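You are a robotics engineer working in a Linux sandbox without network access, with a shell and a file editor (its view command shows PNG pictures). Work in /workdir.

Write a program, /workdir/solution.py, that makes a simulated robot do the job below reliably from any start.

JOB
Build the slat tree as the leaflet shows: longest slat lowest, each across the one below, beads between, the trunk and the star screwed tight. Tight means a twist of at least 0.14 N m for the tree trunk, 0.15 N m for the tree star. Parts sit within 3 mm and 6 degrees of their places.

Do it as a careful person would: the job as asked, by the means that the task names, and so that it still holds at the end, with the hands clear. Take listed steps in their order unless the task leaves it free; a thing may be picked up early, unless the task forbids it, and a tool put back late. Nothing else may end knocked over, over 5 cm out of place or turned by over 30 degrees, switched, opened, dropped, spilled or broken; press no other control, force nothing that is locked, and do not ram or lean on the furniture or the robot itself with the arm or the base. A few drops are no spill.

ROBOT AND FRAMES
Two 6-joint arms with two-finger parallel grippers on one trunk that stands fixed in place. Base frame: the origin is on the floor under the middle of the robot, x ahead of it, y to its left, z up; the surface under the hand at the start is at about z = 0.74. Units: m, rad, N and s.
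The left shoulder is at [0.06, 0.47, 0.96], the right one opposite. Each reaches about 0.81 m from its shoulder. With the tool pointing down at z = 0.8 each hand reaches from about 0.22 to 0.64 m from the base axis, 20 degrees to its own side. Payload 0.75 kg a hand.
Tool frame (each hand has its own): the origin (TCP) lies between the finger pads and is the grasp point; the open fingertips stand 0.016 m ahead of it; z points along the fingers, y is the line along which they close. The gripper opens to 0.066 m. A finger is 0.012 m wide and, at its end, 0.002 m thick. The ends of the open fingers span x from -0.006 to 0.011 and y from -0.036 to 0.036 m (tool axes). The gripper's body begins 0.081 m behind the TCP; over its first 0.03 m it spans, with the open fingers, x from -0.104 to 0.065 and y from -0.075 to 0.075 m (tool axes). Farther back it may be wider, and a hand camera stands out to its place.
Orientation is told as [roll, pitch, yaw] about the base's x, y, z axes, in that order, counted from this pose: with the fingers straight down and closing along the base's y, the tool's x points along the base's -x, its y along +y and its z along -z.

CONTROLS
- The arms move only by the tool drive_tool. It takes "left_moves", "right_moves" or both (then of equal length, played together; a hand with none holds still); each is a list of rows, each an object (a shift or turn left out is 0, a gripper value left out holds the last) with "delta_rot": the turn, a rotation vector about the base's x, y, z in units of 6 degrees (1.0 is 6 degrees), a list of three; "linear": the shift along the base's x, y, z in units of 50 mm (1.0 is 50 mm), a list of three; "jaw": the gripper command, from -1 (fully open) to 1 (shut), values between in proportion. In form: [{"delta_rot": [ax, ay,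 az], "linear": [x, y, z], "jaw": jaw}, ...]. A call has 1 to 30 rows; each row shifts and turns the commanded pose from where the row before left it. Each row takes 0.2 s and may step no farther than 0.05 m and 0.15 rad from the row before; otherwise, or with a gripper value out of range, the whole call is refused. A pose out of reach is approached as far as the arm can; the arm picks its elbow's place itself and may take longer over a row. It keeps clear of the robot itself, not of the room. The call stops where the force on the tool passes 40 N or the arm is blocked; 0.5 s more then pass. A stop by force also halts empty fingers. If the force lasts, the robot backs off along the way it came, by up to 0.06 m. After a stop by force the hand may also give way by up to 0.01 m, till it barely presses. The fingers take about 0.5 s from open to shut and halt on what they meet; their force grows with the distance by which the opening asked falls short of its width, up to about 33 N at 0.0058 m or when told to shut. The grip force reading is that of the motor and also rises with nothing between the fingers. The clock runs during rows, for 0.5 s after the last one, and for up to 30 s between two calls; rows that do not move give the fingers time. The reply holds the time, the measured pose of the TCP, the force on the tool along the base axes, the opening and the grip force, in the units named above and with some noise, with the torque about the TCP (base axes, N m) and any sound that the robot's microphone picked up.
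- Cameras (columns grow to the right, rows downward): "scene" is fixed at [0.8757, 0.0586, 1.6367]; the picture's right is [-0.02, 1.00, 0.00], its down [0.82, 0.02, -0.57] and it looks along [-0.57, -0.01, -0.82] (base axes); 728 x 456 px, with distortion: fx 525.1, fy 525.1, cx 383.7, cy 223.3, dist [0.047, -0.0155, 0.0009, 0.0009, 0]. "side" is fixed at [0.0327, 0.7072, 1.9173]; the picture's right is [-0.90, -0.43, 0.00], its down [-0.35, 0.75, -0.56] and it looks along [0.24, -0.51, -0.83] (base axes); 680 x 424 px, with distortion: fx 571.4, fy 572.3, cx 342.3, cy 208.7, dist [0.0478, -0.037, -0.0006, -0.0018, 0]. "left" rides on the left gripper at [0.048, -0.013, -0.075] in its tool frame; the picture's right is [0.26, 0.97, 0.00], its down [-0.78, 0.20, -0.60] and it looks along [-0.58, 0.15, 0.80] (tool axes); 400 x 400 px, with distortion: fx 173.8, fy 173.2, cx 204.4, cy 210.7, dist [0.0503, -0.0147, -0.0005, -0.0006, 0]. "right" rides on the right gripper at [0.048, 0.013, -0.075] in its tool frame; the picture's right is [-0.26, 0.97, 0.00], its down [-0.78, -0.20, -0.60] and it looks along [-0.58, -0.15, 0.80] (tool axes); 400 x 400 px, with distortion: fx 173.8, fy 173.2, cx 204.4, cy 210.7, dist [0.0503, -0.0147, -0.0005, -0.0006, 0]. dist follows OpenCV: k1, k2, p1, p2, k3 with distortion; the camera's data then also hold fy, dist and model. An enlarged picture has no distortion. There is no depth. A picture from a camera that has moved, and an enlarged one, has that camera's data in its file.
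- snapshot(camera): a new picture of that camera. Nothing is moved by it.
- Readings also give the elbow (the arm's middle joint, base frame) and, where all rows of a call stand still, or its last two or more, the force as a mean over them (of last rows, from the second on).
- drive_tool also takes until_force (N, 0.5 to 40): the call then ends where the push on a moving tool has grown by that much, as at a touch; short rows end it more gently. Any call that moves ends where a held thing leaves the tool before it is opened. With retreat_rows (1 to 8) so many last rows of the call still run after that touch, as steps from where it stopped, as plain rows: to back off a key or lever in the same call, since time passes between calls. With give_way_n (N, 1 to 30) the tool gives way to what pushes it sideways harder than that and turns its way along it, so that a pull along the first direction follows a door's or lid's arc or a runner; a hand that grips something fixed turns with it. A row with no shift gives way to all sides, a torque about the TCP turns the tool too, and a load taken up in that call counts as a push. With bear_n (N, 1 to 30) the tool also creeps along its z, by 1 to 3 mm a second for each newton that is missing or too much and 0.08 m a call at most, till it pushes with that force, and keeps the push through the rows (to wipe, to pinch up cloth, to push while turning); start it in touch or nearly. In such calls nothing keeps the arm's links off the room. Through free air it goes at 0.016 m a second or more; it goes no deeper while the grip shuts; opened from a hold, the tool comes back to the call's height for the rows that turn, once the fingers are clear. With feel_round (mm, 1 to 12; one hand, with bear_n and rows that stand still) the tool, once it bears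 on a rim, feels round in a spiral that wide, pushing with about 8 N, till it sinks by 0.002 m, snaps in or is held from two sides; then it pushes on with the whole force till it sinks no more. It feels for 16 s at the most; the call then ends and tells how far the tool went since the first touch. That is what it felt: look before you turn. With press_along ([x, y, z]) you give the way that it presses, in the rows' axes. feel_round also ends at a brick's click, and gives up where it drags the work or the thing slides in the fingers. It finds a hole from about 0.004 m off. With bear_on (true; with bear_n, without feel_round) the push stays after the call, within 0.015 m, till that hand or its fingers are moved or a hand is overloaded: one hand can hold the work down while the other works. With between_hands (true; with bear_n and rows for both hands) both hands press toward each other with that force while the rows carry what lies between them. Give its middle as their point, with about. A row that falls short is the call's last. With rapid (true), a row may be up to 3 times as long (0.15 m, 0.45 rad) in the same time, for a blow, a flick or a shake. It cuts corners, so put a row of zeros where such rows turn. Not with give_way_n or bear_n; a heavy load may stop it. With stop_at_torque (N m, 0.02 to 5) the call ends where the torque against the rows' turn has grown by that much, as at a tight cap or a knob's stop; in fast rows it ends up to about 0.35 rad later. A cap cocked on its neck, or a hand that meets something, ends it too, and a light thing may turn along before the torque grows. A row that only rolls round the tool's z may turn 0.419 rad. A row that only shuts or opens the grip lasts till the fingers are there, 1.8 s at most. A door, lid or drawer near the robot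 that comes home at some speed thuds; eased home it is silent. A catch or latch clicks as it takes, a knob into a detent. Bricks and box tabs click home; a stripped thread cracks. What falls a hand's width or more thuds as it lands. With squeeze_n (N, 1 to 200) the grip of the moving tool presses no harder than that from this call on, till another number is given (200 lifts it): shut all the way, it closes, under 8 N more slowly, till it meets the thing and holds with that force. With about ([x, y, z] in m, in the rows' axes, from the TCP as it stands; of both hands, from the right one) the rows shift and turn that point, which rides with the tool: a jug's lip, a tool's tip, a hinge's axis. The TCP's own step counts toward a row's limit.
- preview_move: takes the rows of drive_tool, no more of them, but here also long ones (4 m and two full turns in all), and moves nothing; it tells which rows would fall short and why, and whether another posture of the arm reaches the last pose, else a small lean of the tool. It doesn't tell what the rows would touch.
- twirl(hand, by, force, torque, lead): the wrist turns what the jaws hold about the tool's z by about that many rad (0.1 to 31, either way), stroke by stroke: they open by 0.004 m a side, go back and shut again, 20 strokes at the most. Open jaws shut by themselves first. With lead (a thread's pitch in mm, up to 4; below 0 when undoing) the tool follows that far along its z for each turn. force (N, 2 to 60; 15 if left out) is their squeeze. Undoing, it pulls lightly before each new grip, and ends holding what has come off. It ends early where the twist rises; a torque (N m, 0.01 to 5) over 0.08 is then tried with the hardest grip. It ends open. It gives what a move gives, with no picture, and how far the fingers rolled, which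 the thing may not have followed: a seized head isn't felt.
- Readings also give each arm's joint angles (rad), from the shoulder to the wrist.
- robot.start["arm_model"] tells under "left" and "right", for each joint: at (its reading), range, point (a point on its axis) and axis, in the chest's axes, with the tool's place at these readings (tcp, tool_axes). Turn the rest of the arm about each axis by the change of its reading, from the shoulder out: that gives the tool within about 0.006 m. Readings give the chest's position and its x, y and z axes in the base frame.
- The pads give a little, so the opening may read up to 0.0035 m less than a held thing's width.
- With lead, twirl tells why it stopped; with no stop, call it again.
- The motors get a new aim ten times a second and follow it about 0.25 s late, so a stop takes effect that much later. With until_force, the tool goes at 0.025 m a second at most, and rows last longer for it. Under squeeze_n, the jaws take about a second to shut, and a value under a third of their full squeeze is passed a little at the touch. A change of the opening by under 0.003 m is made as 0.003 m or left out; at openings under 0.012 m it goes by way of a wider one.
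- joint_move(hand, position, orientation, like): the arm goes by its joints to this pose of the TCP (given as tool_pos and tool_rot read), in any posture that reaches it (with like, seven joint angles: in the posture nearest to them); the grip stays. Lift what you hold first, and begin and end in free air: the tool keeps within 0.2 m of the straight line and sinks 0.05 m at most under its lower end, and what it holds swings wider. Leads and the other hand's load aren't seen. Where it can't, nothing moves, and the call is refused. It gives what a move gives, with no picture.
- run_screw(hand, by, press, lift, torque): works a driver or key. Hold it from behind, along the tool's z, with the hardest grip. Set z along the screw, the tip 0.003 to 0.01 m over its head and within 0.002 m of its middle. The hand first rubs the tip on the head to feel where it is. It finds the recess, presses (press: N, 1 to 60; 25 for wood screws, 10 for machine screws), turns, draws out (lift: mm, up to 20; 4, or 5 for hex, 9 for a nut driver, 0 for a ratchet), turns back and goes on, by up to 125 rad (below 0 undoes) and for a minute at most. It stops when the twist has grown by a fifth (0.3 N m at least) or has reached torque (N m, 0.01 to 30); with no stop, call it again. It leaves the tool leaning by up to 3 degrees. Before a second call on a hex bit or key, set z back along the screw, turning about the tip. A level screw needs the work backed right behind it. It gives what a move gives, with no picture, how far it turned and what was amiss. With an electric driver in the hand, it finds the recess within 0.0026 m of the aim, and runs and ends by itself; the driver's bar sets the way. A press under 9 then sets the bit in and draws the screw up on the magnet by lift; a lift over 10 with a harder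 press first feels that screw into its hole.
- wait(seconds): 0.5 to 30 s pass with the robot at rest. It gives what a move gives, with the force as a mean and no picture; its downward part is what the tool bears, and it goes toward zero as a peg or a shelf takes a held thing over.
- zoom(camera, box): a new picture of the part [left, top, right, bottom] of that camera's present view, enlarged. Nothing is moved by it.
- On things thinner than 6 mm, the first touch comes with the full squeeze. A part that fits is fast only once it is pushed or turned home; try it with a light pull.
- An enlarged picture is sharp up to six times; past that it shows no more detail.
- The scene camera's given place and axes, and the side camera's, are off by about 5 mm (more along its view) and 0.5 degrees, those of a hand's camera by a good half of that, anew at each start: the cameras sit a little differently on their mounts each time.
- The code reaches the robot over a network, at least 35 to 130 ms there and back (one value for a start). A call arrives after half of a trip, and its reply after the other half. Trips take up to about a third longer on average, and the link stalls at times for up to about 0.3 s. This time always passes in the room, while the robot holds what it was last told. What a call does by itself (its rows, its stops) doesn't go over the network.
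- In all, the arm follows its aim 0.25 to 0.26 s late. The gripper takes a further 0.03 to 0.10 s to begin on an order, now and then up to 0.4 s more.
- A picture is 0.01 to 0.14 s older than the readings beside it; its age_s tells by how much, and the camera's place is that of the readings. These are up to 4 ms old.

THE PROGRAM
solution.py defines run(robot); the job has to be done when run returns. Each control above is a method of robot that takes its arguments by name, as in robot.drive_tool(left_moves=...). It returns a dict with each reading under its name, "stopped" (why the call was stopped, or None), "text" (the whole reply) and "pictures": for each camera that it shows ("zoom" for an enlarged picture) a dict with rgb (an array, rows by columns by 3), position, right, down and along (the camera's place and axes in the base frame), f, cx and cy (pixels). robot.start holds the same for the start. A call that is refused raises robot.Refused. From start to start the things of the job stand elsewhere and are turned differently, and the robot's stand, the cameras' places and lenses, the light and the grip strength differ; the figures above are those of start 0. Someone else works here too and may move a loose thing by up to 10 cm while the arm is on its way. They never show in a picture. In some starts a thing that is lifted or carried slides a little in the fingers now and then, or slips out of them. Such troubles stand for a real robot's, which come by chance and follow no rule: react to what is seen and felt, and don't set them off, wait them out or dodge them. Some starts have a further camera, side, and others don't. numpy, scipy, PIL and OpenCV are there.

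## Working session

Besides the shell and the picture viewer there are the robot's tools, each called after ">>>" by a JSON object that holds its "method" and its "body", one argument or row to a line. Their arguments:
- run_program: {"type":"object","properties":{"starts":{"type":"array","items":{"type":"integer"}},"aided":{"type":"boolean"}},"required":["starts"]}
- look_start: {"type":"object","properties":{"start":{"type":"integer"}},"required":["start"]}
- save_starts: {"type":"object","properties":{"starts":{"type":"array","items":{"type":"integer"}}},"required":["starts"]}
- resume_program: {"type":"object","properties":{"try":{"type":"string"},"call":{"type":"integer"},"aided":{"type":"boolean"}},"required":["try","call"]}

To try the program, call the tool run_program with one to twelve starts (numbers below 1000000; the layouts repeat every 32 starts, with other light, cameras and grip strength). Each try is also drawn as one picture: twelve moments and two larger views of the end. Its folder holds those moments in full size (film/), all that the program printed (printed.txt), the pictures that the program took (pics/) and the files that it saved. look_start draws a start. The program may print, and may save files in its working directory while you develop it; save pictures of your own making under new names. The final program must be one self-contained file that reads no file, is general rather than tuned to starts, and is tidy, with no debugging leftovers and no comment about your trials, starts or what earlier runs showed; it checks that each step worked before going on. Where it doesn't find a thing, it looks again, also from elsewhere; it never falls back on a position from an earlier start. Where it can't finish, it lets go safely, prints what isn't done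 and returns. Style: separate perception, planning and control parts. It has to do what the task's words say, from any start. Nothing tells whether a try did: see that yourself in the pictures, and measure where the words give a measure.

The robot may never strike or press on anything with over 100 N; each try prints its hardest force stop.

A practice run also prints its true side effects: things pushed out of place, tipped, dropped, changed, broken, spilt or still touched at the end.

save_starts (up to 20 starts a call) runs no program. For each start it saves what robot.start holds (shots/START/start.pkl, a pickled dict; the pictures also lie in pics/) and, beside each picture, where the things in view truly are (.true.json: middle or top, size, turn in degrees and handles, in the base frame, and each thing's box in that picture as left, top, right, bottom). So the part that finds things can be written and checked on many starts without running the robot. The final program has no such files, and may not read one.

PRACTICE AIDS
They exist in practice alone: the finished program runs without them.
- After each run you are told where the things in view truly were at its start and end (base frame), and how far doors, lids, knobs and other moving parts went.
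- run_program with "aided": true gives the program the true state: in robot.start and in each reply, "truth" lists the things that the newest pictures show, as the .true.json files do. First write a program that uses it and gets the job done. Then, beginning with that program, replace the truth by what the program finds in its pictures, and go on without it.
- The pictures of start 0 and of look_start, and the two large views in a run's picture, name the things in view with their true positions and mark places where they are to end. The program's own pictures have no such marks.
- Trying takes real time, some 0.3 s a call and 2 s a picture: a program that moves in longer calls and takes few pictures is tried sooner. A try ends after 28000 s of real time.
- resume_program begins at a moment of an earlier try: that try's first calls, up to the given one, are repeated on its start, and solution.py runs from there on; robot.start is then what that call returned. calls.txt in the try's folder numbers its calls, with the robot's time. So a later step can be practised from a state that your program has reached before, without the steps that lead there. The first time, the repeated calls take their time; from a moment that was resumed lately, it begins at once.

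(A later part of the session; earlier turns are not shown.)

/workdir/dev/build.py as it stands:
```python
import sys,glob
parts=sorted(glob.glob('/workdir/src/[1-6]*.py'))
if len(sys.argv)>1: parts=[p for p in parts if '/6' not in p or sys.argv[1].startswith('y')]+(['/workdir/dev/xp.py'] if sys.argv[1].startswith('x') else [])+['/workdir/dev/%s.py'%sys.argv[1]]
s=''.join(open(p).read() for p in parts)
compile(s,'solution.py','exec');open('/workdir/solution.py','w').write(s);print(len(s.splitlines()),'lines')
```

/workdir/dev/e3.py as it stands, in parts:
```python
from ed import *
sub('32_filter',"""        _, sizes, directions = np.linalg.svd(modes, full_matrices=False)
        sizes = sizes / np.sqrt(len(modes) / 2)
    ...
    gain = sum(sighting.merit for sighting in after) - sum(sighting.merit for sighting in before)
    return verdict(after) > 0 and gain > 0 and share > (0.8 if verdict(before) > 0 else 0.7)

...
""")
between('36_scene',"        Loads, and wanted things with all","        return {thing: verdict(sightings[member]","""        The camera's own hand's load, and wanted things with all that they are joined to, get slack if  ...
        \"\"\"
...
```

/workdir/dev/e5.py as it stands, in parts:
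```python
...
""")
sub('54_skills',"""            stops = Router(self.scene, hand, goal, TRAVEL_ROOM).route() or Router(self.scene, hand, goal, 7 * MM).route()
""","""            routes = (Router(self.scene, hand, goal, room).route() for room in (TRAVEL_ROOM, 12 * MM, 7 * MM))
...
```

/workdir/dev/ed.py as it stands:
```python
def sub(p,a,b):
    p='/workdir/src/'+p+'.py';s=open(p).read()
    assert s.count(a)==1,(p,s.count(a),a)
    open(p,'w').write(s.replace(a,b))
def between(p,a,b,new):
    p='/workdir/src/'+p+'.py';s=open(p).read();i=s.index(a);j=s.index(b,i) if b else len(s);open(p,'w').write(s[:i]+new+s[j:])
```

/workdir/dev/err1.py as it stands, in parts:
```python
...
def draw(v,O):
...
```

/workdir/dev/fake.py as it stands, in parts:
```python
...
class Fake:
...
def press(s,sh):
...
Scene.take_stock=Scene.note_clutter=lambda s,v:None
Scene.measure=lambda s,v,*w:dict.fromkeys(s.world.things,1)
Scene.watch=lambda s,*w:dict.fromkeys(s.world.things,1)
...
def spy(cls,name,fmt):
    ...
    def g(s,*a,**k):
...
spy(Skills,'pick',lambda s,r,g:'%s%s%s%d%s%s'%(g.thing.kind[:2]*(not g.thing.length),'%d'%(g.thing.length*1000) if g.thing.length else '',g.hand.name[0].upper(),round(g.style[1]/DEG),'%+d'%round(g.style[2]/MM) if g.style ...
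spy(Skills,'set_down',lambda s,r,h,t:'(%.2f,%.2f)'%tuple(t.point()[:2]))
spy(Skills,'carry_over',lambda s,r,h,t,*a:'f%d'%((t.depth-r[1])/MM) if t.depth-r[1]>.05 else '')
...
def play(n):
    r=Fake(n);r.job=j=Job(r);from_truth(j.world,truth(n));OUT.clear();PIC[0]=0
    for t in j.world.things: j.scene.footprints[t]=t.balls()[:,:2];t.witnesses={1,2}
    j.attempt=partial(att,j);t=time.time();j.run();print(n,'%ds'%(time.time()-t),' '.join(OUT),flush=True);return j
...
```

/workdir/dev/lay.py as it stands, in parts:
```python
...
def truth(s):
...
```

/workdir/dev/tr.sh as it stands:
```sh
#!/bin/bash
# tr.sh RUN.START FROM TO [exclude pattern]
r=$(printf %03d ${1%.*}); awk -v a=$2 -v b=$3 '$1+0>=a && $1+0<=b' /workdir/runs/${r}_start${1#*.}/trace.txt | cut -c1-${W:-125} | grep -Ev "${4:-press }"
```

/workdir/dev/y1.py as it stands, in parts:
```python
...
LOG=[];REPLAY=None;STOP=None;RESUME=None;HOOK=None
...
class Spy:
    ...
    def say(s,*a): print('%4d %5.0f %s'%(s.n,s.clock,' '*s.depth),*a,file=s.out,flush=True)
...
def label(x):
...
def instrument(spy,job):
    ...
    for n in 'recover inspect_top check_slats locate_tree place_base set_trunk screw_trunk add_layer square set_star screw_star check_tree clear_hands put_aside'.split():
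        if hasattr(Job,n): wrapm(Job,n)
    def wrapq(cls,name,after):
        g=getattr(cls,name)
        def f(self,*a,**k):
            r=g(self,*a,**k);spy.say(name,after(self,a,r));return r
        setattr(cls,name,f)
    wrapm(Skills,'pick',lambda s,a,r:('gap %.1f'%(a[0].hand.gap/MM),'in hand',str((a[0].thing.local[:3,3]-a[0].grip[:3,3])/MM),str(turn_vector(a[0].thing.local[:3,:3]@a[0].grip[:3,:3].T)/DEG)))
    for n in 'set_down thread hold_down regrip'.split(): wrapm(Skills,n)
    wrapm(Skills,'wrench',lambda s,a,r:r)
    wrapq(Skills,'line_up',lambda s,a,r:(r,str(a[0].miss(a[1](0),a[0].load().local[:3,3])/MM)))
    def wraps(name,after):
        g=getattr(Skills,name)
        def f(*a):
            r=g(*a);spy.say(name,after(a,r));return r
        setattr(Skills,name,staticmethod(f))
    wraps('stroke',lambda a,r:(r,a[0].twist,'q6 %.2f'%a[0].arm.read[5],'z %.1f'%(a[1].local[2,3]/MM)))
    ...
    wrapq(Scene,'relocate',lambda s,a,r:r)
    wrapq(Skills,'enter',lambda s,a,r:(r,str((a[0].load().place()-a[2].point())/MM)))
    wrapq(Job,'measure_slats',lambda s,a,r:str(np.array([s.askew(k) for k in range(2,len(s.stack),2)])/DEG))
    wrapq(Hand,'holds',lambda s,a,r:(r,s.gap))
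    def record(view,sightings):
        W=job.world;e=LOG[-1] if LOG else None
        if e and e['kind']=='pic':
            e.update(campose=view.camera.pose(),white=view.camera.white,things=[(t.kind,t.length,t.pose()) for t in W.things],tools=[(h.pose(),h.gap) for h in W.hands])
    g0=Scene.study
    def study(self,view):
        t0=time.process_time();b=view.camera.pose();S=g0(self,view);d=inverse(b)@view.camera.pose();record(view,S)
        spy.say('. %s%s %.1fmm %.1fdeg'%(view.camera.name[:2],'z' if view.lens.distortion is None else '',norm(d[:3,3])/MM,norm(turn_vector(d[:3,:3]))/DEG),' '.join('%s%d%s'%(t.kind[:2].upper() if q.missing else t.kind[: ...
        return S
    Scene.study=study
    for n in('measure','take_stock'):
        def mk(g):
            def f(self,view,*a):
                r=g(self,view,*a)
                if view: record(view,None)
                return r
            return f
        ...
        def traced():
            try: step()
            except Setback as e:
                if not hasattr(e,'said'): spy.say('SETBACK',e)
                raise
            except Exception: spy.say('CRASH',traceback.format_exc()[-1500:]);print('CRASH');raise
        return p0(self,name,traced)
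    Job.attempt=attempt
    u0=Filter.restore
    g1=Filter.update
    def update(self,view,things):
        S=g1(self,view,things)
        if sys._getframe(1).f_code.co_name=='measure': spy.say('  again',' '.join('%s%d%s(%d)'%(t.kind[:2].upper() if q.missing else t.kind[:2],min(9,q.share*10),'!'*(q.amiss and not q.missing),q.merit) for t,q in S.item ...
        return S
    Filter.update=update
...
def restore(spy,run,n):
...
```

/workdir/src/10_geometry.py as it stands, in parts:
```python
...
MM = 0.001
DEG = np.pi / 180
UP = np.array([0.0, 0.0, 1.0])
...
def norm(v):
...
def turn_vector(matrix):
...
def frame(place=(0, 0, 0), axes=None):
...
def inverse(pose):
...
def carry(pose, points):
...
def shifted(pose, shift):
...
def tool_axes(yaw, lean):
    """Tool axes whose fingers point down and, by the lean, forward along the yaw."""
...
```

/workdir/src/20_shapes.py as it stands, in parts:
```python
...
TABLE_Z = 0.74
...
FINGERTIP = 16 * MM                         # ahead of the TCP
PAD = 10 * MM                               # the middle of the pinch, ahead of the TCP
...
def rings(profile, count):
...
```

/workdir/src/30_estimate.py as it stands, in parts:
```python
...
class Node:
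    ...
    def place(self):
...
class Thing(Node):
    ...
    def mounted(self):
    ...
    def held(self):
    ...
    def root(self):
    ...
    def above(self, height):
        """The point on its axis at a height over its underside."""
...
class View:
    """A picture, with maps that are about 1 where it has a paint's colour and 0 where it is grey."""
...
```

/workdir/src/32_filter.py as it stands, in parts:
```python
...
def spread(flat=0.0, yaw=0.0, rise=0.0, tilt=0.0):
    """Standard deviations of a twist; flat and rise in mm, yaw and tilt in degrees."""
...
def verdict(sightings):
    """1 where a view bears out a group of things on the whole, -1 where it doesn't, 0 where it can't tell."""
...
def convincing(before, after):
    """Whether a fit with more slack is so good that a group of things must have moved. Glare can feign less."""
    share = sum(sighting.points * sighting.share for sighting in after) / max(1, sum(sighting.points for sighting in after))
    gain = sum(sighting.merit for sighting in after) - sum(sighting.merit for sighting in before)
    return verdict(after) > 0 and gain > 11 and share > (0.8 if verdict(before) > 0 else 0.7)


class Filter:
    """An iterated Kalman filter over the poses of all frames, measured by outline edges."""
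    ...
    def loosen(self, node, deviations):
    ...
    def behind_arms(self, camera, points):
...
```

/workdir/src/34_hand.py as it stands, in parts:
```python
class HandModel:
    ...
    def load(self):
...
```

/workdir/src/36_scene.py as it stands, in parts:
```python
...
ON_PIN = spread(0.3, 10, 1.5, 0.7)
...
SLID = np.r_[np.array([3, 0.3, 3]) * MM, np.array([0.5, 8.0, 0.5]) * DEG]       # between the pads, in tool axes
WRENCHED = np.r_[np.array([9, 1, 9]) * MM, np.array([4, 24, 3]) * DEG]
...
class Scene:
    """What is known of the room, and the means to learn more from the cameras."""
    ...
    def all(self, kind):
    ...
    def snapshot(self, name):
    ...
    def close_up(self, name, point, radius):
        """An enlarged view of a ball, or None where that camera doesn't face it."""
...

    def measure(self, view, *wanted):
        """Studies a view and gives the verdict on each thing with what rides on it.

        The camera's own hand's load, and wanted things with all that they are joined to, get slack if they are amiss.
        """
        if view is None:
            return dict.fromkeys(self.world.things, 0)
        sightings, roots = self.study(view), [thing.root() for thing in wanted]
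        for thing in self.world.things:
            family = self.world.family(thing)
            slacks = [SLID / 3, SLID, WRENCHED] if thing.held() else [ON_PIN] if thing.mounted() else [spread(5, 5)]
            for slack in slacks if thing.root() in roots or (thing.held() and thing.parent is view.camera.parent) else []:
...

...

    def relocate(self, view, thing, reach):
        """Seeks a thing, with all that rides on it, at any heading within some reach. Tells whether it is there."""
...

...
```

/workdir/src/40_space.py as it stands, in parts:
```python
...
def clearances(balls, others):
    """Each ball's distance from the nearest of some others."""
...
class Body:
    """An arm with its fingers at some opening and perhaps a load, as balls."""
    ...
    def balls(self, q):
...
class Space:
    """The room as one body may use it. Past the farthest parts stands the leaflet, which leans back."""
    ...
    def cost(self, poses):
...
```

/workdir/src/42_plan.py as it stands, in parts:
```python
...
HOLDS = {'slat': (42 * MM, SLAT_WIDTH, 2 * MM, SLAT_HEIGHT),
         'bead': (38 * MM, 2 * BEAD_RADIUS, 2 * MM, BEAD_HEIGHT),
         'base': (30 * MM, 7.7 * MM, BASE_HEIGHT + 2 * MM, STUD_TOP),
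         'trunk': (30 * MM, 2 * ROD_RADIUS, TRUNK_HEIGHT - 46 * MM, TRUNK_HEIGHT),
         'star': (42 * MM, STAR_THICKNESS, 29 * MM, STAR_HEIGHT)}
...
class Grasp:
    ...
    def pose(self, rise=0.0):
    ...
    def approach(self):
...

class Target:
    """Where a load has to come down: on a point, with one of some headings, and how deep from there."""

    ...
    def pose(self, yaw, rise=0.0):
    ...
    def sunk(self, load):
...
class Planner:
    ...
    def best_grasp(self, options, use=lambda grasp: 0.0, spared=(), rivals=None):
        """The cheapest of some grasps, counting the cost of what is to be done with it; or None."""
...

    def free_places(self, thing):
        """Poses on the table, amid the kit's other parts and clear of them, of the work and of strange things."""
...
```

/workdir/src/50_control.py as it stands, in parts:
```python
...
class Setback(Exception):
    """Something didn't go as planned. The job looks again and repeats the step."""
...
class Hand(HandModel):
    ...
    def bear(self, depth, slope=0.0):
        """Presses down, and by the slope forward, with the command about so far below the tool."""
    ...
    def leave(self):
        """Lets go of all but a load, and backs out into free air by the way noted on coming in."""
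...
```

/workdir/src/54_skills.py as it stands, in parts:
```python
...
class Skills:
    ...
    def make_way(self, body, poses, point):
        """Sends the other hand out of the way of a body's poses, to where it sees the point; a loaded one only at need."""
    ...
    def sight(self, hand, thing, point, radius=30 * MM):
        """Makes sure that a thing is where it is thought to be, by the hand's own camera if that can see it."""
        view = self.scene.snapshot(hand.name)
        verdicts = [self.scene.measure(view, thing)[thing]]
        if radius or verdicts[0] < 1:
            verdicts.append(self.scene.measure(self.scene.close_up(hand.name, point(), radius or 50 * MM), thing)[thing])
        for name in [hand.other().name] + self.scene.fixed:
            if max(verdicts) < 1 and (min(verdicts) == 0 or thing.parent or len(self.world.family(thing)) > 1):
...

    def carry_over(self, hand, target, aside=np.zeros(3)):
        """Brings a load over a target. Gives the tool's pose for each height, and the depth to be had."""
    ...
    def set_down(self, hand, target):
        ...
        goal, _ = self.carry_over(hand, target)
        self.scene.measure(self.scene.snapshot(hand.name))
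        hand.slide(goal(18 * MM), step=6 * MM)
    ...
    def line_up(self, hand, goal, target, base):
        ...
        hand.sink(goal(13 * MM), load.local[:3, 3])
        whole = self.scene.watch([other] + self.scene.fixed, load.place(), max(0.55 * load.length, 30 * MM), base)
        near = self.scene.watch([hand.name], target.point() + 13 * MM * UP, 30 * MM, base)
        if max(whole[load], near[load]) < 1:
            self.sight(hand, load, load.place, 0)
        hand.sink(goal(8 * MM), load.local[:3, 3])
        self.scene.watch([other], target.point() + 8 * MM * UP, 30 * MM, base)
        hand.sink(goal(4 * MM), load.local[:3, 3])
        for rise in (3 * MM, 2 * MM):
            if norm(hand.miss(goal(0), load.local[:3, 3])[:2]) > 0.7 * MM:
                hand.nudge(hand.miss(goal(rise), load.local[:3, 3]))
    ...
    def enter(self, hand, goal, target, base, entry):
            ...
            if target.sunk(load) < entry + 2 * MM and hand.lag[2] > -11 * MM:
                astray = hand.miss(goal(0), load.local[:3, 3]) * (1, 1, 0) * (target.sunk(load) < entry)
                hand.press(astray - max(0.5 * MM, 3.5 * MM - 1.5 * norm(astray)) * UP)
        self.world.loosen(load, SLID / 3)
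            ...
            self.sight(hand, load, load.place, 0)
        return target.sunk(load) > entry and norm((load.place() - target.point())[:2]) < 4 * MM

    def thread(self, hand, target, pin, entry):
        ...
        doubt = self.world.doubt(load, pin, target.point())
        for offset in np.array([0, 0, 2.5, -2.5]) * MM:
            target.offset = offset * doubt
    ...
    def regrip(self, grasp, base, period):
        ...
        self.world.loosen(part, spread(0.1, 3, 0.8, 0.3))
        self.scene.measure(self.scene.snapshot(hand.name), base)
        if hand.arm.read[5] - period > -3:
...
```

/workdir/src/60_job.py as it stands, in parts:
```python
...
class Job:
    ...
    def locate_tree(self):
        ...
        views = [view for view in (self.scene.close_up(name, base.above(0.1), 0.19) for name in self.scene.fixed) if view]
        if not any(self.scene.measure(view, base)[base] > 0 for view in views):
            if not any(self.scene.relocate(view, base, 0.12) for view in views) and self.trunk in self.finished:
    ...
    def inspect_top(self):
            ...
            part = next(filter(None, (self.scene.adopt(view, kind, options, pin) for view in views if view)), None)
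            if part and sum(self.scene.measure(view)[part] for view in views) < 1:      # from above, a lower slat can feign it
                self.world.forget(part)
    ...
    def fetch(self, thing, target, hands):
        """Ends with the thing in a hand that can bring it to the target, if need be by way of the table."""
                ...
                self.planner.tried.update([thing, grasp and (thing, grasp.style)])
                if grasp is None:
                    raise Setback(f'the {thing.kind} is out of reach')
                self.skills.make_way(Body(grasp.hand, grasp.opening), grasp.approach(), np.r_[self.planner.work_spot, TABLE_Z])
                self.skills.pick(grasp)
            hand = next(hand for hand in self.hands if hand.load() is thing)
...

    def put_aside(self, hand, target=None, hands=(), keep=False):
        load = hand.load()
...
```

```bash
cd /workdir/dev; W=120 ./tr.sh 26.69 182 241 "press" | grep -E " \. |again"| sed -E 's/ (sl|SL|be|BE|ho|st)[0-9][?!]?//g' | head -34; for k in trunk base; do python cmp.py 26.69 182 241 $k | cut -c1-90 | awk 'NR%2==0'; done; S=330 python many.py 4 26.69:192,200,201,220 
```

```text
 182   299    . lez 0.1mm 0.1deg ba9 0.1s
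 184   304    . ri 0.7mm 0.2deg ba9 tr9 0.4s
 185   304    . riz 0.2mm 0.1deg ba9 tr9 0.1s
 188   309    . lez 0.2mm 0.0deg ba6 tr8 0.1s
 189   309    . scz 0.5mm 0.0deg ba9 tr7 0.1s
 190   309    . siz 1.2mm 0.1deg ba9 tr9 0.2s
 191   309    . riz 0.1mm 0.0deg BA5 tr7 0.2s
 191   309      again ba8(75)
 193   311    . lez 0.0mm 0.0deg ba7 tr8 0.1s
 200   320    . riz 0.2mm 0.1deg ba8 tr8 0.1s
 201   320    . lez 0.0mm 0.0deg BA5 tr9 0.1s
 201   320      again ba9(57)
 204   325    . lez 0.0mm 0.0deg ba6 tr7 0.1s
 205   325    . scz 0.1mm 0.0deg BA4 tr8 0.3s
 205   325      again ba9(138)
 206   325    . siz 0.5mm 0.0deg ba9 tr9 0.2s
 207   325    . riz 0.0mm 0.0deg BA2 TR1 0.1s
 207   325      again ba8(75)
 207   325      again tr7(112)
 209   328    . lez 0.1mm 0.0deg ba8 tr9 0.1s
 220   342    . riz 0.2mm 0.0deg ba9 tr7 0.1s
 221   342    . lez 0.0mm 0.0deg ba7 tr9 0.1s
 225   348    . lez 0.0mm 0.0deg ba8 TR0 0.1s
 226   348    . scz 0.1mm 0.0deg BA2 tr8 0.2s
 226   348      again ba9(109)
 227   348    . siz 0.1mm 0.0deg ba9 TR4 0.3s
 228   348    . riz 0.0mm 0.0deg BA2 TR2 0.1s
 228   348      again ba8(83)
 228   348      again tr6(50)
 228   348      again tr6(63)
 228   348      again TR1(-96)
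 230   352    . lez 0.0mm 0.0deg ba8 TR2 0.1s
 240   364    . riz 0.2mm 0.0deg ba8 tr6 0.1s
 241   364    . lez 0.0mm 0.0deg ba8 tr9 0.1s
184 ri  trunk [358. -88. 902.] err [-7.5  4.   0.4] t0/1 y-177/60
188 le  trunk [332. -87. 883.] err [-8.2  3.9  0.9] t1/0 y-176/60
190 si  trunk [332. -87. 883.] err [-8.2  4.5  1.1] t1/0 y-176/60
193 le  trunk [332. -86. 878.] err [-8.   3.7  1.4] t0/0 y-176/60
201 le  trunk [332. -86. 863.] err [-8.2  4.   0.1] t0/1 y-176/60
205 sc  trunk [331. -90. 882.] err [-7.5  4.7  0.2] t2/1 y-177/60
207 ri  trunk [331. -90. 882.] err [-8.4  3.2  0.3] t2/2 y-177/60
220 ri  trunk [330. -92. 870.] err [-7.5  3.1 -0.7] t4/4 y-174/60
225 le  trunk [333. -86. 875.] err [-6.   5.2 -0.3] t1/2 y-168/60
227 si  trunk [333. -85. 875.] err [-5.9  4.9 -1.4] t1/1 y-168/60
230 le  trunk [337. -80. 876.] err [-6.5  4.  -1.5] t1/1 y-168/60
241 le  trunk [334. -82. 871.] err [-7.9  2.1 -0.5] t3/3 y-166/60
184 ri  base [332. -86. 758.] err [-6.9  3.8 -0.3] t0/0 y127/-61
188 le  base [332. -86. 758.] err [-7.3  4.  -0.3] t0/0 y127/-61
190 si  base [332. -86. 758.] err [-7.5  4.3 -0.2] t0/0 y127/-61
193 le  base [332. -86. 758.] err [-8.2  3.2 -0.2] t0/0 y127/-62
201 le  base [332. -86. 759.] err [-8.8  9.1  0.8] t0/0 y128/-62
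205 sc  base [331. -89. 758.] err [-7.4  4.9 -0.2] t0/0 y125/-64
207 ri  base [331. -89. 758.] err [-9.   0.7 -0.1] t0/0 y125/-63
220 ri  base [331. -89. 758.] err [-8.6  1.  -0.1] t0/0 y125/-63
225 le  base [331. -89. 758.] err [-8.6  1.  -0.1] t0/0 y125/-63
227 si  base [331. -89. 758.] err [-7.7  4.7 -0.1] t0/0 y125/-64
230 le  base [331. -89. 758.] err [-8.3 -0.7 -0.1] t0/0 y125/-66
241 le  base [331. -89. 758.] err [-8.2 -0.5 -0.1] t0/0 y125/-65
```

View /workdir/dev/a.png

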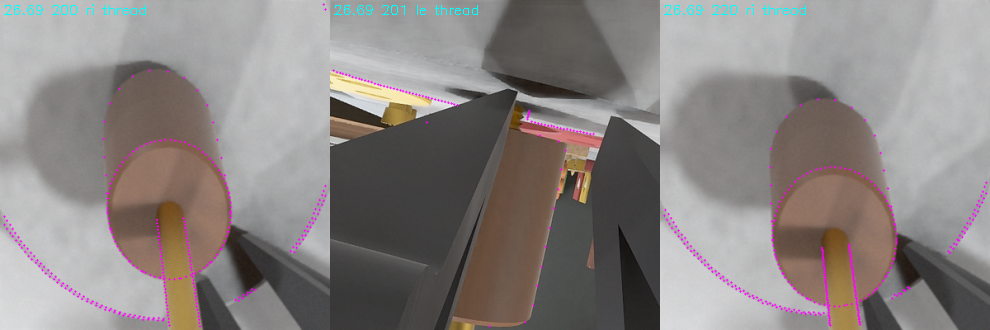

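```bash
cd /workdir/dev; cat > /tmp/e6.py <<'EOF'
from ed import *
between('36_scene',"    def measure(self","    def relocate(",'''    def refit(self, views, sightings, thing, slack):
        """Gives slack to a thing that is amiss in a view, and keeps the outcome if the views together gain by it."""
        family, state = self.world.family(thing), self.world.state()
        before = {view: [sightings[view][member] for member in family] for view in views}
        amiss = [view for view in views if sightings[view][thing].amiss or verdict(before[view]) < 0]
        if amiss:
            self.world.loosen(thing, slack)
            after = {view: self.world.update(view, family) for view in amiss + [view for view in views if view not in amiss]}
            gain = sum(after[view][member].merit - sightings[view][member].merit for view in views for member in family)
            if gain > 11 and any(convincing(before[view], after[view].values()) for view in amiss):
                for view in views:
                    sightings[view].update(after[view])
            else:
                self.world.restore(state)

    def measure(self, views, *wanted):
        """Studies views of one moment. Gives the sum of their verdicts, and the best, on each thing with what rides on it.

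        A camera's own hand's load, and wanted things with all that they are joined to, get slack if they are amiss.
        """
        views, roots = [view for view in views if view], [thing.root() for thing in wanted]
        sightings = {view: self.study(view) for view in views}
        for thing in self.world.things:
            if thing.root() in roots or (thing.held() and any(thing.parent is view.camera.parent for view in views)):
                for slack in [SLID / 3, SLID, WRENCHED] if thing.held() else [ON_PIN] if thing.mounted() else [spread(5, 5)]:
                    self.refit(views, sightings, thing, slack)
        verdicts = {thing: [0] + [verdict(sightings[view][member] for member in self.world.family(thing)) for view in views]
                    for thing in self.world.things}
        return {thing: max(values) or min(values) for thing, values in verdicts.items()}

    def close_ups(self, names, point, radius):
        """Enlarged views from the cameras whose way to a point isn't barred by an arm."""
        around = point + rings([(radius / 3, -radius / 3), (radius / 3, radius / 3)], 4)
        return [self.close_up(name, point, radius) for name in names if self.world.behind_arms(self.cameras[name], around).mean() <= 0.5]

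    def watch(self, names, point, radius, *wanted):
        return self.measure(self.close_ups(names, point, radius), *wanted)

''')
sub('36_scene',"Gives the sum of their verdicts, and the best, on each thing with what rides on it.","Gives a verdict on each thing with what rides on it; one that bears it out will do.")
sub('32_filter',"verdict(after) > 0 and gain > 11 and","verdict(after) > 0 and gain > 0 and")
sub('54_skills',"""        view = self.scene.snapshot(hand.name)
        verdicts = [self.scene.measure(view, thing)[thing]]
        if radius or verdicts[0] < 1:
            verdicts.append(self.scene.measure(self.scene.close_up(hand.name, point(), radius or 50 * MM), thing)[thing])
""","""        view = self.scene.snapshot(hand.name)
        verdicts = [self.scene.measure([view], thing)[thing]]
        if radius or verdicts[0] < 1:
            verdicts.append(self.scene.measure([self.scene.close_up(hand.name, point(), radius or 50 * MM)], thing)[thing])
""")
sub('54_skills',"self.scene.measure(self.scene.snapshot(hand.name))","self.scene.measure([self.scene.snapshot(hand.name)])")
sub('54_skills',"self.scene.measure(self.scene.snapshot(hand.name), base)","self.scene.measure([self.scene.snapshot(hand.name)], base)")
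sub('54_skills',"""        whole = self.scene.watch([other] + self.scene.fixed, load.place(), max(0.55 * load.length, 30 * MM), base)
        near = self.scene.watch([hand.name], target.point() + 13 * MM * UP, 30 * MM, base)
        if max(whole[load], near[load]) < 1:
""","""        views = self.scene.close_ups([other] + self.scene.fixed, load.place(), max(0.55 * load.length, 30 * MM))
        if self.scene.measure(views + [self.scene.close_up(hand.name, target.point() + 13 * MM * UP, 30 * MM)], base)[load] < 1:
""")
sub('54_skills',"target.point() + 8 * MM * UP, 30 * MM, base)","target.point() + 8 * MM * UP, 30 * MM)")
sub('54_skills',"for rise in (3 * MM, 2 * MM):\n            if norm(hand.miss","for rise in (3.5 * MM, 3 * MM, 2 * MM):\n            if norm(hand.miss")
sub('54_skills',"(target.sunk(load) < entry)\n","(target.sunk(load) < entry and norm(hand.lag[:2]) < 2.5 * MM)\n")
sub('54_skills',"target.point())[:2]) < 4 * MM","target.point())[:2]) < 8 * MM")
sub('54_skills',"np.array([0, 0, 2.5, -2.5]) * MM","np.array([0, 0, 0, 2.5, -2.5]) * MM")
sub('60_job',"if not any(self.scene.measure(view, base)[base] > 0 for view in views):","if self.scene.measure(views, base)[base] < 1:")
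sub('60_job',"sum(self.scene.measure(view)[part] for view in views)","sum(self.scene.measure([view])[part] for view in views)")
s=open('y1.py').read()
s=s.replace("""        W=job.world;e=LOG[-1] if LOG else None
""","""        W=job.world;e=view.entry
""").replace("""    g0=Scene.study
""","""    v0=View.__init__
    def vinit(self,*a): v0(self,*a);self.entry=LOG[-1] if LOG else None
    View.__init__=vinit
    g0=Scene.study
""").replace("                if view: record(view,None)\n","                for v in (view if isinstance(view,list) else [view]):\n                    if v: record(v,None)\n")
s=s.replace("""        if sys._getframe(1).f_code.co_name=='measure': spy.say('  again',""","""        if 'refit' in(sys._getframe(1).f_code.co_name,sys._getframe(2).f_code.co_name) and any(q.points>=8 for q in S.values()): spy.say('  again',view.camera.name[:2],""")
s=s.replace("""    u0=Filter.restore
""","""    r0=Scene.refit
    def refit(self,views,S,thing,slack):
        p=thing.pose();r0(self,views,S,thing,slack);d=inverse(p)@thing.pose()
        if norm(d[:3,3])>1e-6: spy.say('  REFIT',label(thing),'%.1fmm %.1fdeg'%(norm(d[:3,3])/MM,norm(turn_vector(d[:3,:3]))/DEG))
    Scene.refit=refit
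""")
s=s.replace("spy.say('. %s%s %.1fmm","spy.say('. %s%s %.1fmm")
open('y1.py','w').write(s)
EOF
PYTHONPATH=. python /tmp/e6.py; grep -n "measure(" ../src/*.py | cut -c1-150; python build.py y1; for r in 57 60 62 63 68; do echo == $r; n=$(grep SETBACK ../runs/026_start$r/trace.txt | head -1 | awk '{print $1}'); W=110 ./tr.sh 26.$r $((n-7)) $n "press " | tail -7; done
```

```text
../src/36_scene.py:207:    def measure(self, views, *wanted):
../src/36_scene.py:228:        return self.measure(self.close_ups(names, point, radius), *wanted)
../src/54_skills.py:38:        verdicts = [self.scene.measure([view], thing)[thing]]
../src/54_skills.py:40:            verdicts.append(self.scene.measure([self.scene.close_up(hand.name, point(), radius or 50 * MM)], thing)[thing])
../src/54_skills.py:99:        self.scene.measure([self.scene.snapshot(hand.name)])
../src/54_skills.py:119:        if self.scene.measure(views + [self.scene.close_up(hand.name, target.point() + 13 * MM * UP, 30 * MM)], base)[load] < 
../src/54_skills.py:227:        self.scene.measure([self.scene.snapshot(hand.name)], base)
../src/60_job.py:145:        if self.scene.measure(views, base)[base] < 1:
../src/60_job.py:166:            if part and sum(self.scene.measure([view])[part] for view in views) < 1:      # from above, a lower slat can feign it
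2736 lines
== 57
 630  1015    . le 0.0mm 0.0deg SL0 0.2s
 630  1015      again SL0(-156)
 631  1015    . lez 0.0mm 0.0deg SL0 0.1s
 631  1015      again SL0(-189)
 631  1015    . le 0.0mm 0.0deg SL0 0.2s
 631  1015    SETBACK the slat is not where it was
 631  1015  recover 1
== 60
 355   593    . ri 0.4mm 0.1deg BA5 sl9 sl9 sl9 0.3s
 356   593    . riz 0.1mm 0.0deg sl6 sl9 0.1s
 356   593    = ('gap 22.8', 'in hand', '[ 0.8  0.3 -0.4]', '[-0.2 -0.6 -0.1]')
 356   593   thread right trunk 0.005
 356   593    SETBACK the right hand has no free way
 356   593  recover 1
 356   593   put_aside right
== 62
 581   907    . ri 0.1mm 0.0deg ho9 BE5 0.2s
 581   907      again be6(14)
 582   907    . riz 0.0mm 0.0deg BE3 0.1s
 582   907      again BE4(-15)
 582   907    . ri 0.0mm 0.0deg ho9 BE5 0.2s
 582   907    SETBACK the bead is not where it was
 582   907  recover 1
== 63
 584   920    . ri 0.4mm 0.1deg ho7 be9 be9 st8 0.1s
 586   922    . ri 0.3mm 0.0deg ho7 be9 be9 st8 0.1s
 590   928    holds (False, 0.0)
 590   928    SETBACK the fingers missed the bead
 590   928  recover 1
== 68
 546   881      again SL0(-140)
 547   881    . lez 0.0mm 0.0deg SL0 0.1s
 547   881      again SL0(-211)
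 547   881    . le 0.1mm 0.0deg SL0 sl9 0.1s
 547   881    SETBACK the slat is not where it was
 547   881  recover 1
 547   881   look_again
```

```bash
cd /workdir/dev; python - <<'EOF'
import glob,pickle,numpy as np
for r,ns in (('62',(570,581,590)),('63',(584,586,594))):
    L=[e for f in sorted(glob.glob('../runs/026_start%s/log_*.pkl'%r)) for e in pickle.load(open(f,'rb')) if e['kind']=='pic' and ns[0]-8<=e['n']<=ns[-1]+6]
    for e in L:
        T=[(np.array(t['centre'])*1000).round().astype(int).tolist()+[t.get('tilt')] for t in e['truth'] if t['name']=='barrel bead' and t['centre'][2]<0.79]
        E=[(p[:3,3]*1000).round().astype(int).tolist() for k,l,p in e.get('things',[]) if k=='bead' and p[2,3]<0.78]
        if T and e['n']%2==0 or e['n']==581: print(r,e['n'],e['cam'],T,E)
EOF
S=330 python many.py 4 26.62:581,582 26.63:586
```

```text
62 566 right [[296, -356, 747, 0]] [[297, -350, 750]]
62 574 left [[296, -356, 747, 0]] [[296, -350, 750]]
62 578 right [[296, -356, 747, 0]] [[296, -350, 750]]
62 581 right [[296, -356, 747, 0]] [[296, -350, 750]]
62 582 right [[296, -356, 747, 0]] [[297, -358, 740]]
62 586 scene [[296, -356, 747, 0]] []
62 588 left [[296, -356, 747, 0]] []
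62 590 scene [[296, -356, 747, 0]] []
62 592 scene [[296, -356, 747, 0]] []
62 594 scene [[296, -356, 747, 0]] [[297, -358, 740]]
62 596 scene [[296, -356, 747, 0]] [[297, -358, 740]]
63 580 left [[557, -182, 747, 0], [517, -231, 747, 0]] [[519, -232, 740], [559, -184, 740]]
63 584 right [[557, -182, 747, 0], [517, -231, 747, 0]] [[518, -232, 740], [559, -184, 740]]
63 586 right [[557, -182, 747, 0], [517, -231, 747, 0]] [[518, -232, 740], [559, -183, 740]]
63 596 side [[568, -131, 747, 0], [599, -210, 747, 0]] [[519, -232, 740], [559, -184, 740]]
63 598 right [[568, -131, 747, 0], [599, -210, 747, 0]] []
63 600 side [[568, -131, 747, 0], [599, -210, 747, 0]] []
```

View /workdir/dev/a.png

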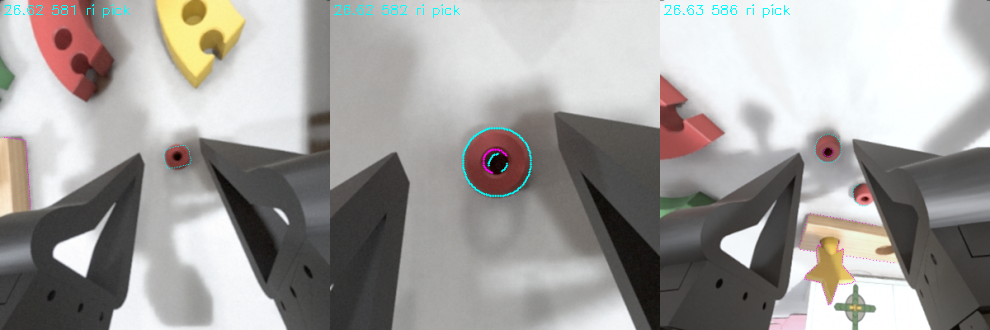

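```bash
cd /workdir/dev; W=110 ./tr.sh 26.63 578 591 " \. " ; cat > /tmp/q.py <<'EOF'
from lib import *
import glob
def show(r,a,b,hand):
    L=[e for f in sorted(glob.glob('../runs/%s/log_*.pkl'%r)) for e in pickle.load(open(f,'rb')) if a<=e['n']<=b]
    for e in L:
        if e['kind']=='move':
            q=e['r'];rows=e['args'].get(hand+'_moves',[]);print(e['n'],np.array(q[hand+'_tool_pos'])*1000,np.array(q[hand+'_tool_rot'])/DEG,q[hand+'_contact_force'],q[hand+'_finger_gap'],np.sum([x.get('linear',[0,0,0]) for x in rows],0)*50)
        elif 'tools' in e: k=hand=='right';print(e['n'],'tool est',e['tools'][k][0][:3,3]*1000,'pad',carry(e['tools'][k][0],(0,0,PAD))*1000)
show('026_start63',584,590,'right')
EOF
PYTHONPATH=. python /tmp/q.py
```

```text
 579   910     again sl6(7)
 580   910  add_layer
 581   916   pick G(right bead lean0 off0 c0.00)
 590   928    holds (False, 0.0)
 590   928    SETBACK the fingers missed the bead
 590   928  recover 1Traceback (most recent call last):
  File "/tmp/q.py", line 1, in <module>
    from lib import *
  File "/workdir/dev/lib.py", line 1, in <module>
    import glob,pickle,sys,numpy as np,cv2
ModuleNotFoundError: No module named 'cv2'
```

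```bash
cd /workdir/dev; cp /tmp/q.py q.py; python q.py
```

```text
584 tool est [ 519.54 -231.79  801.94] pad [ 519.4  -231.79  791.95]
585 [ 516.7 -231.1  776.6] [ 0.52  0.63 32.89] [1.0, 1.1, 3.0] 0.0384 [ -4.37  -1.97 -28.9 ]
586 tool est [ 518.2  -232.09  777.5 ] pad [ 518.18 -232.09  767.5 ]
587 [ 516.6 -231.3  766.5] [ 0.52  0.63 32.89] [1.8, 0.2, 3.3] 0.0384 [ 0.27  0.14 -9.48]
588 [ 515.4 -231.7  759.8] [ 0.57  1.03 32.89] [-4.0, -1.4, 2.4] 0.0384 [ 0.48  0.25 -5.39]
589 [ 515.1 -232.   756. ] [ 0.63  1.32 32.72] [-9.6, -4.4, 4.2] 0.0384 [ 1.67  0.87 -2.68]
590 [ 515.6 -231.6  756.2] [ 0.63  1.09 32.72] [-4.8, -2.6, 4.2] 0.0 [0 0 0]
```

```bash
cd /workdir/dev; python - <<'EOF'
from lay import truth
import numpy as np
for t in truth(2): print(t['name'],t['centre'],t['size'][0],round(t['yaw']))
for n in range(32):
    s=[(round(t['centre'][0]*1000),round(t['centre'][1]*1000),round(t['yaw'])) for t in truth(n) if t['name']=='tree slat' and t['centre'][0]<0.245]
    if s: print(n,s,end='; ')
EOF
sed -i 's/^Scene.measure=lambda s,v,\*w/Scene.close_ups=lambda s,*a:[]\nScene.release=lambda s:None\nScene.measure=lambda s,v,*w/' fake.py; python fake.py 2 | cut -c1-300; ls ../shots/2/pics | head; python -c "
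import cv2,glob
ims=[cv2.imread(f) for f in sorted(glob.glob('../shots/2/pics/*.png')) if 'scene' in f or 'side' in f]
h=min(i.shape[0] for i in ims);cv2.imwrite('a.png',cv2.hconcat([cv2.resize(i,None,fx=h/i.shape[0],fy=h/i.shape[0]) for i in ims]))"
```

```text
cast stone base [0.414, -0.03, 0.758] 0.094 -77
tree slat [0.31, 0.209, 0.745] 0.19 -91
barrel bead [0.221, -0.105, 0.747] 0.021 161
tree slat [0.51, 0.198, 0.745] 0.165 -87
barrel bead [0.274, -0.142, 0.747] 0.021 -155
tree slat [0.19, 0.157, 0.745] 0.14 -92
barrel bead [0.373, -0.269, 0.747] 0.021 34
tree slat [0.421, 0.24, 0.745] 0.115 -96
barrel bead [0.33, -0.148, 0.747] 0.021 -151
tree slat [0.238, 0.198, 0.745] 0.09 -85
barrel bead [0.242, -0.227, 0.747] 0.021 -97
tree slat [0.398, 0.106, 0.745] 0.065 -120
tree trunk [0.446, -0.194, 0.838] 0.026 -160
tree star [0.474, -0.269, 0.781] 0.053 -70
trunk holder [0.46, -0.232, 0.748] 0.15 -70
ring quarter [0.331, -0.435, 0.749] 0.148 -88
2 [(190, 157, -92), (238, 198, -85)]; 6 [(228, 240, -92)]; 14 [(237, 94, -99)]; 18 [(240, 316, -89)]; 22 [(236, 131, -77)]; 23 [(224, 231, -97)]; 30 [(242, 152, 112)]; Not done: thread slat 3; set slat 3 across; thread bead 3; thread slat 4; set slat 4 across; thread bead 4; thread slat 5; set slat 5 across; thread bead 5; thread slat 6; set slat 6 across; check the slats; put the star on; screw the star tight; check the tree
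2 8s beR-25 (0.27,-0.18) baR0 (0.34,-0.04) trR0 hold[l -24 56] col[63 56 36] 190L25 beR0 165L-35 beR15 [[thread slat 3: the slat is out of reach]] [[thread slat 3: the slat is out of reach]] [[thread slat 3: the slat is out of reach]]
000_left.json
000_left.png
000_left.true.json
000_right.json
000_right.png
000_right.true.json
000_scene.json
000_scene.png
000_scene.true.json
000_side.json
```

View /workdir/dev/a.png

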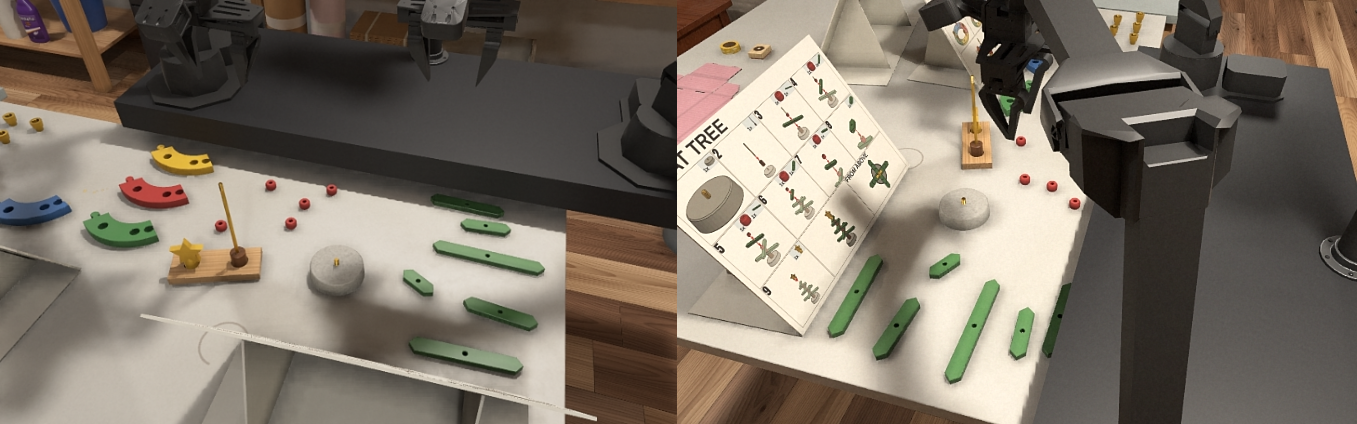

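```bash
cd /workdir/dev; cat > e.py <<'EOF'
from ed import *
sub('42_plan','''class Target:''','''class Rake(Grasp):
    """The open fingertips on the top of a part that lies too near the deck, leaning away from that."""

    WAY = np.array([75 * MM, 0, 0])

    def __init__(self, hand, thing, turned, lean):
        self.hand, self.thing, self.style, self.cost = hand, thing, (hand.name, lean, 0.0), abs(turned) + abs(abs(lean) - 43 * DEG)
        self.opening, self.hover = 30 * MM if thing.kind == 'slat' else 8 * MM, 45 * MM
        axes = tool_axes(turned + np.pi * (lean > 0), lean)
        top = thing.above(HOLDS[thing.kind][3]) + (4 * MM, 0, 0)
        self.local = inverse(thing.pose()) @ frame(top - axes @ (np.sign(lean) * 7 * MM, 0, FINGERTIP), axes)

    def pose(self, rise=0.0):
        return shifted(super().pose(rise), (0.8 * rise, 0, 0))


class Target:''')
sub('42_plan','''    def free_places(self, thing):''','''    def raking(self, thing):
        options = [Rake(hand, thing, turned * DEG, lean * DEG) for hand in self.hands if not hand.load()
                   for turned in (0, 12, -12) for lean in (30, 37, 43, 50, -30, -37, -43, -50)]
        return self.best_grasp(options, lambda rake: Space(self.scene, Body(rake.hand, rake.opening), [thing]).cost(
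            [shifted(rake.pose(), share * Rake.WAY) for share in (0.5, 1)]))

    def free_places(self, thing):''')
sub('54_skills','''    def carry_over(self''','''    def draw(self, rake):
        hand, thing = rake.hand, rake.thing
        self.approach(rake)
        for _ in range(5):
            hand.bear(9 * MM)
            hand.press(Rake.WAY / 5)
        thing.local = shifted(thing.local, Rake.WAY)
        self.world.loosen(thing, spread(8, 8))
        hand.way_out = [shifted(hand.pose(), 45 * MM * UP)]
        hand.leave()

    def carry_over(self''')
sub('60_job','''                if grasp is None:
                    raise Setback(f'the {thing.kind} is out of reach')
''','''                if grasp is None:
                    self.draw_out(thing)
                    raise Setback(f'the {thing.kind} was out of reach')
''')
sub('60_job','''    def put_aside(self''','''    def draw_out(self, thing):
        """Rakes a slat or a bead away from the deck, once the parts in its way are laid aside."""
        if thing.kind not in ('slat', 'bead') or thing.place()[0] > 0.25 or thing.credit < 2:
            return
        way = np.vstack([thing.balls() + np.r_[share * Rake.WAY, 0] for share in np.linspace(0, 1.2, 5)])
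        self.scene.clutter = np.vstack([self.scene.clutter, way])
        for other in self.scene.all('slat') + self.scene.all('bead'):
            if other.parent is None and other.place()[0] > thing.place()[0] and clearances(other.balls(), way).min() < 5 * MM:
                self.put_aside(self.fetch(other, None, self.hands))
        rake = self.planner.raking(thing)
        if rake:
            self.skills.make_way(Body(rake.hand, rake.opening), rake.approach(), np.r_[self.planner.work_spot, TABLE_Z])
            self.skills.draw(rake)

    def put_aside(self''')
s=open('y1.py').read()
s=s.replace("'set_down thread hold_down regrip'","'set_down thread hold_down regrip draw'")
open('y1.py','w').write(s)
s=open('fake.py').read()
s=s.replace("spy(Skills,'set_down'","spy(Skills,'draw',lambda s,r,g:'RAKE[%s %d %.2f]'%(g.hand.name,g.style[1]/DEG,g.cost))\nspy(Skills,'set_down'")
open('fake.py','w').write(s)
EOF
python e.py; sed -n '/^def play/,$p' fake.py | cut -c1-200; sed -i 's/from_truth(j.world,truth(n));OUT.clear()/from_truth(j.world,truth(n));[setattr(t,"credit",3) for t in j.world.things];OUT.clear()/' fake.py; python fake.py 2 | cut -c1-400
```

```text
def play(n):
    r=Fake(n);r.job=j=Job(r);from_truth(j.world,truth(n));OUT.clear();PIC[0]=0
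    for t in j.world.things: j.scene.footprints[t]=t.balls()[:,:2];t.witnesses={1,2}
    j.attempt=partial(att,j);t=time.time();j.run();print(n,'%ds'%(time.time()-t),' '.join(OUT),flush=True);return j
if __name__=='__main__':
    for n in (map(int,sys.argv[1].split(',')) if len(sys.argv)>1 else range(32)): play(n)
Not done: screw the star tight; check the tree
2 14s beR-25 (0.27,-0.18) baR0 (0.34,-0.04) trR0 hold[l -24 56] col[63 56 36] 190L25 beR0 165L-35 beR15 90L0~ (0.33,0.24) RAKE[left -43 0.00] [[thread slat 3: the slat was out of reach]] 140L35~ beR-15 115L-35 beR0 90L-25 beR0 65L43 stR0 hold[l -24 56] [[screw the star tight: the star does not come tight]] hold[l -24 56] [[screw the star tight: the star does not come tight]] hold[l -24 56] [[screw
```

```bash
cd /workdir/dev; grep -c "" opt.py; grep -H "slipped" ../runs/02*/trace.txt | cut -c9-90; python build.py y1; cp -r ../src src_bak5
```

```text
0
022_start44/trace.txt: 353   593    SETBACK the bead slipped out of the right hand
024_start43/trace.txt: 472   770    SETBACK the slat slipped out of the right hand
025_start51/trace.txt: 348   622    SETBACK the slat slipped out of the left hand
025_start51/trace.txt: 375   662    SETBACK the slat slipped out of the left hand
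026_start65/trace.txt: 430   703    SETBACK the slat slipped out of the left hand
2784 lines
```

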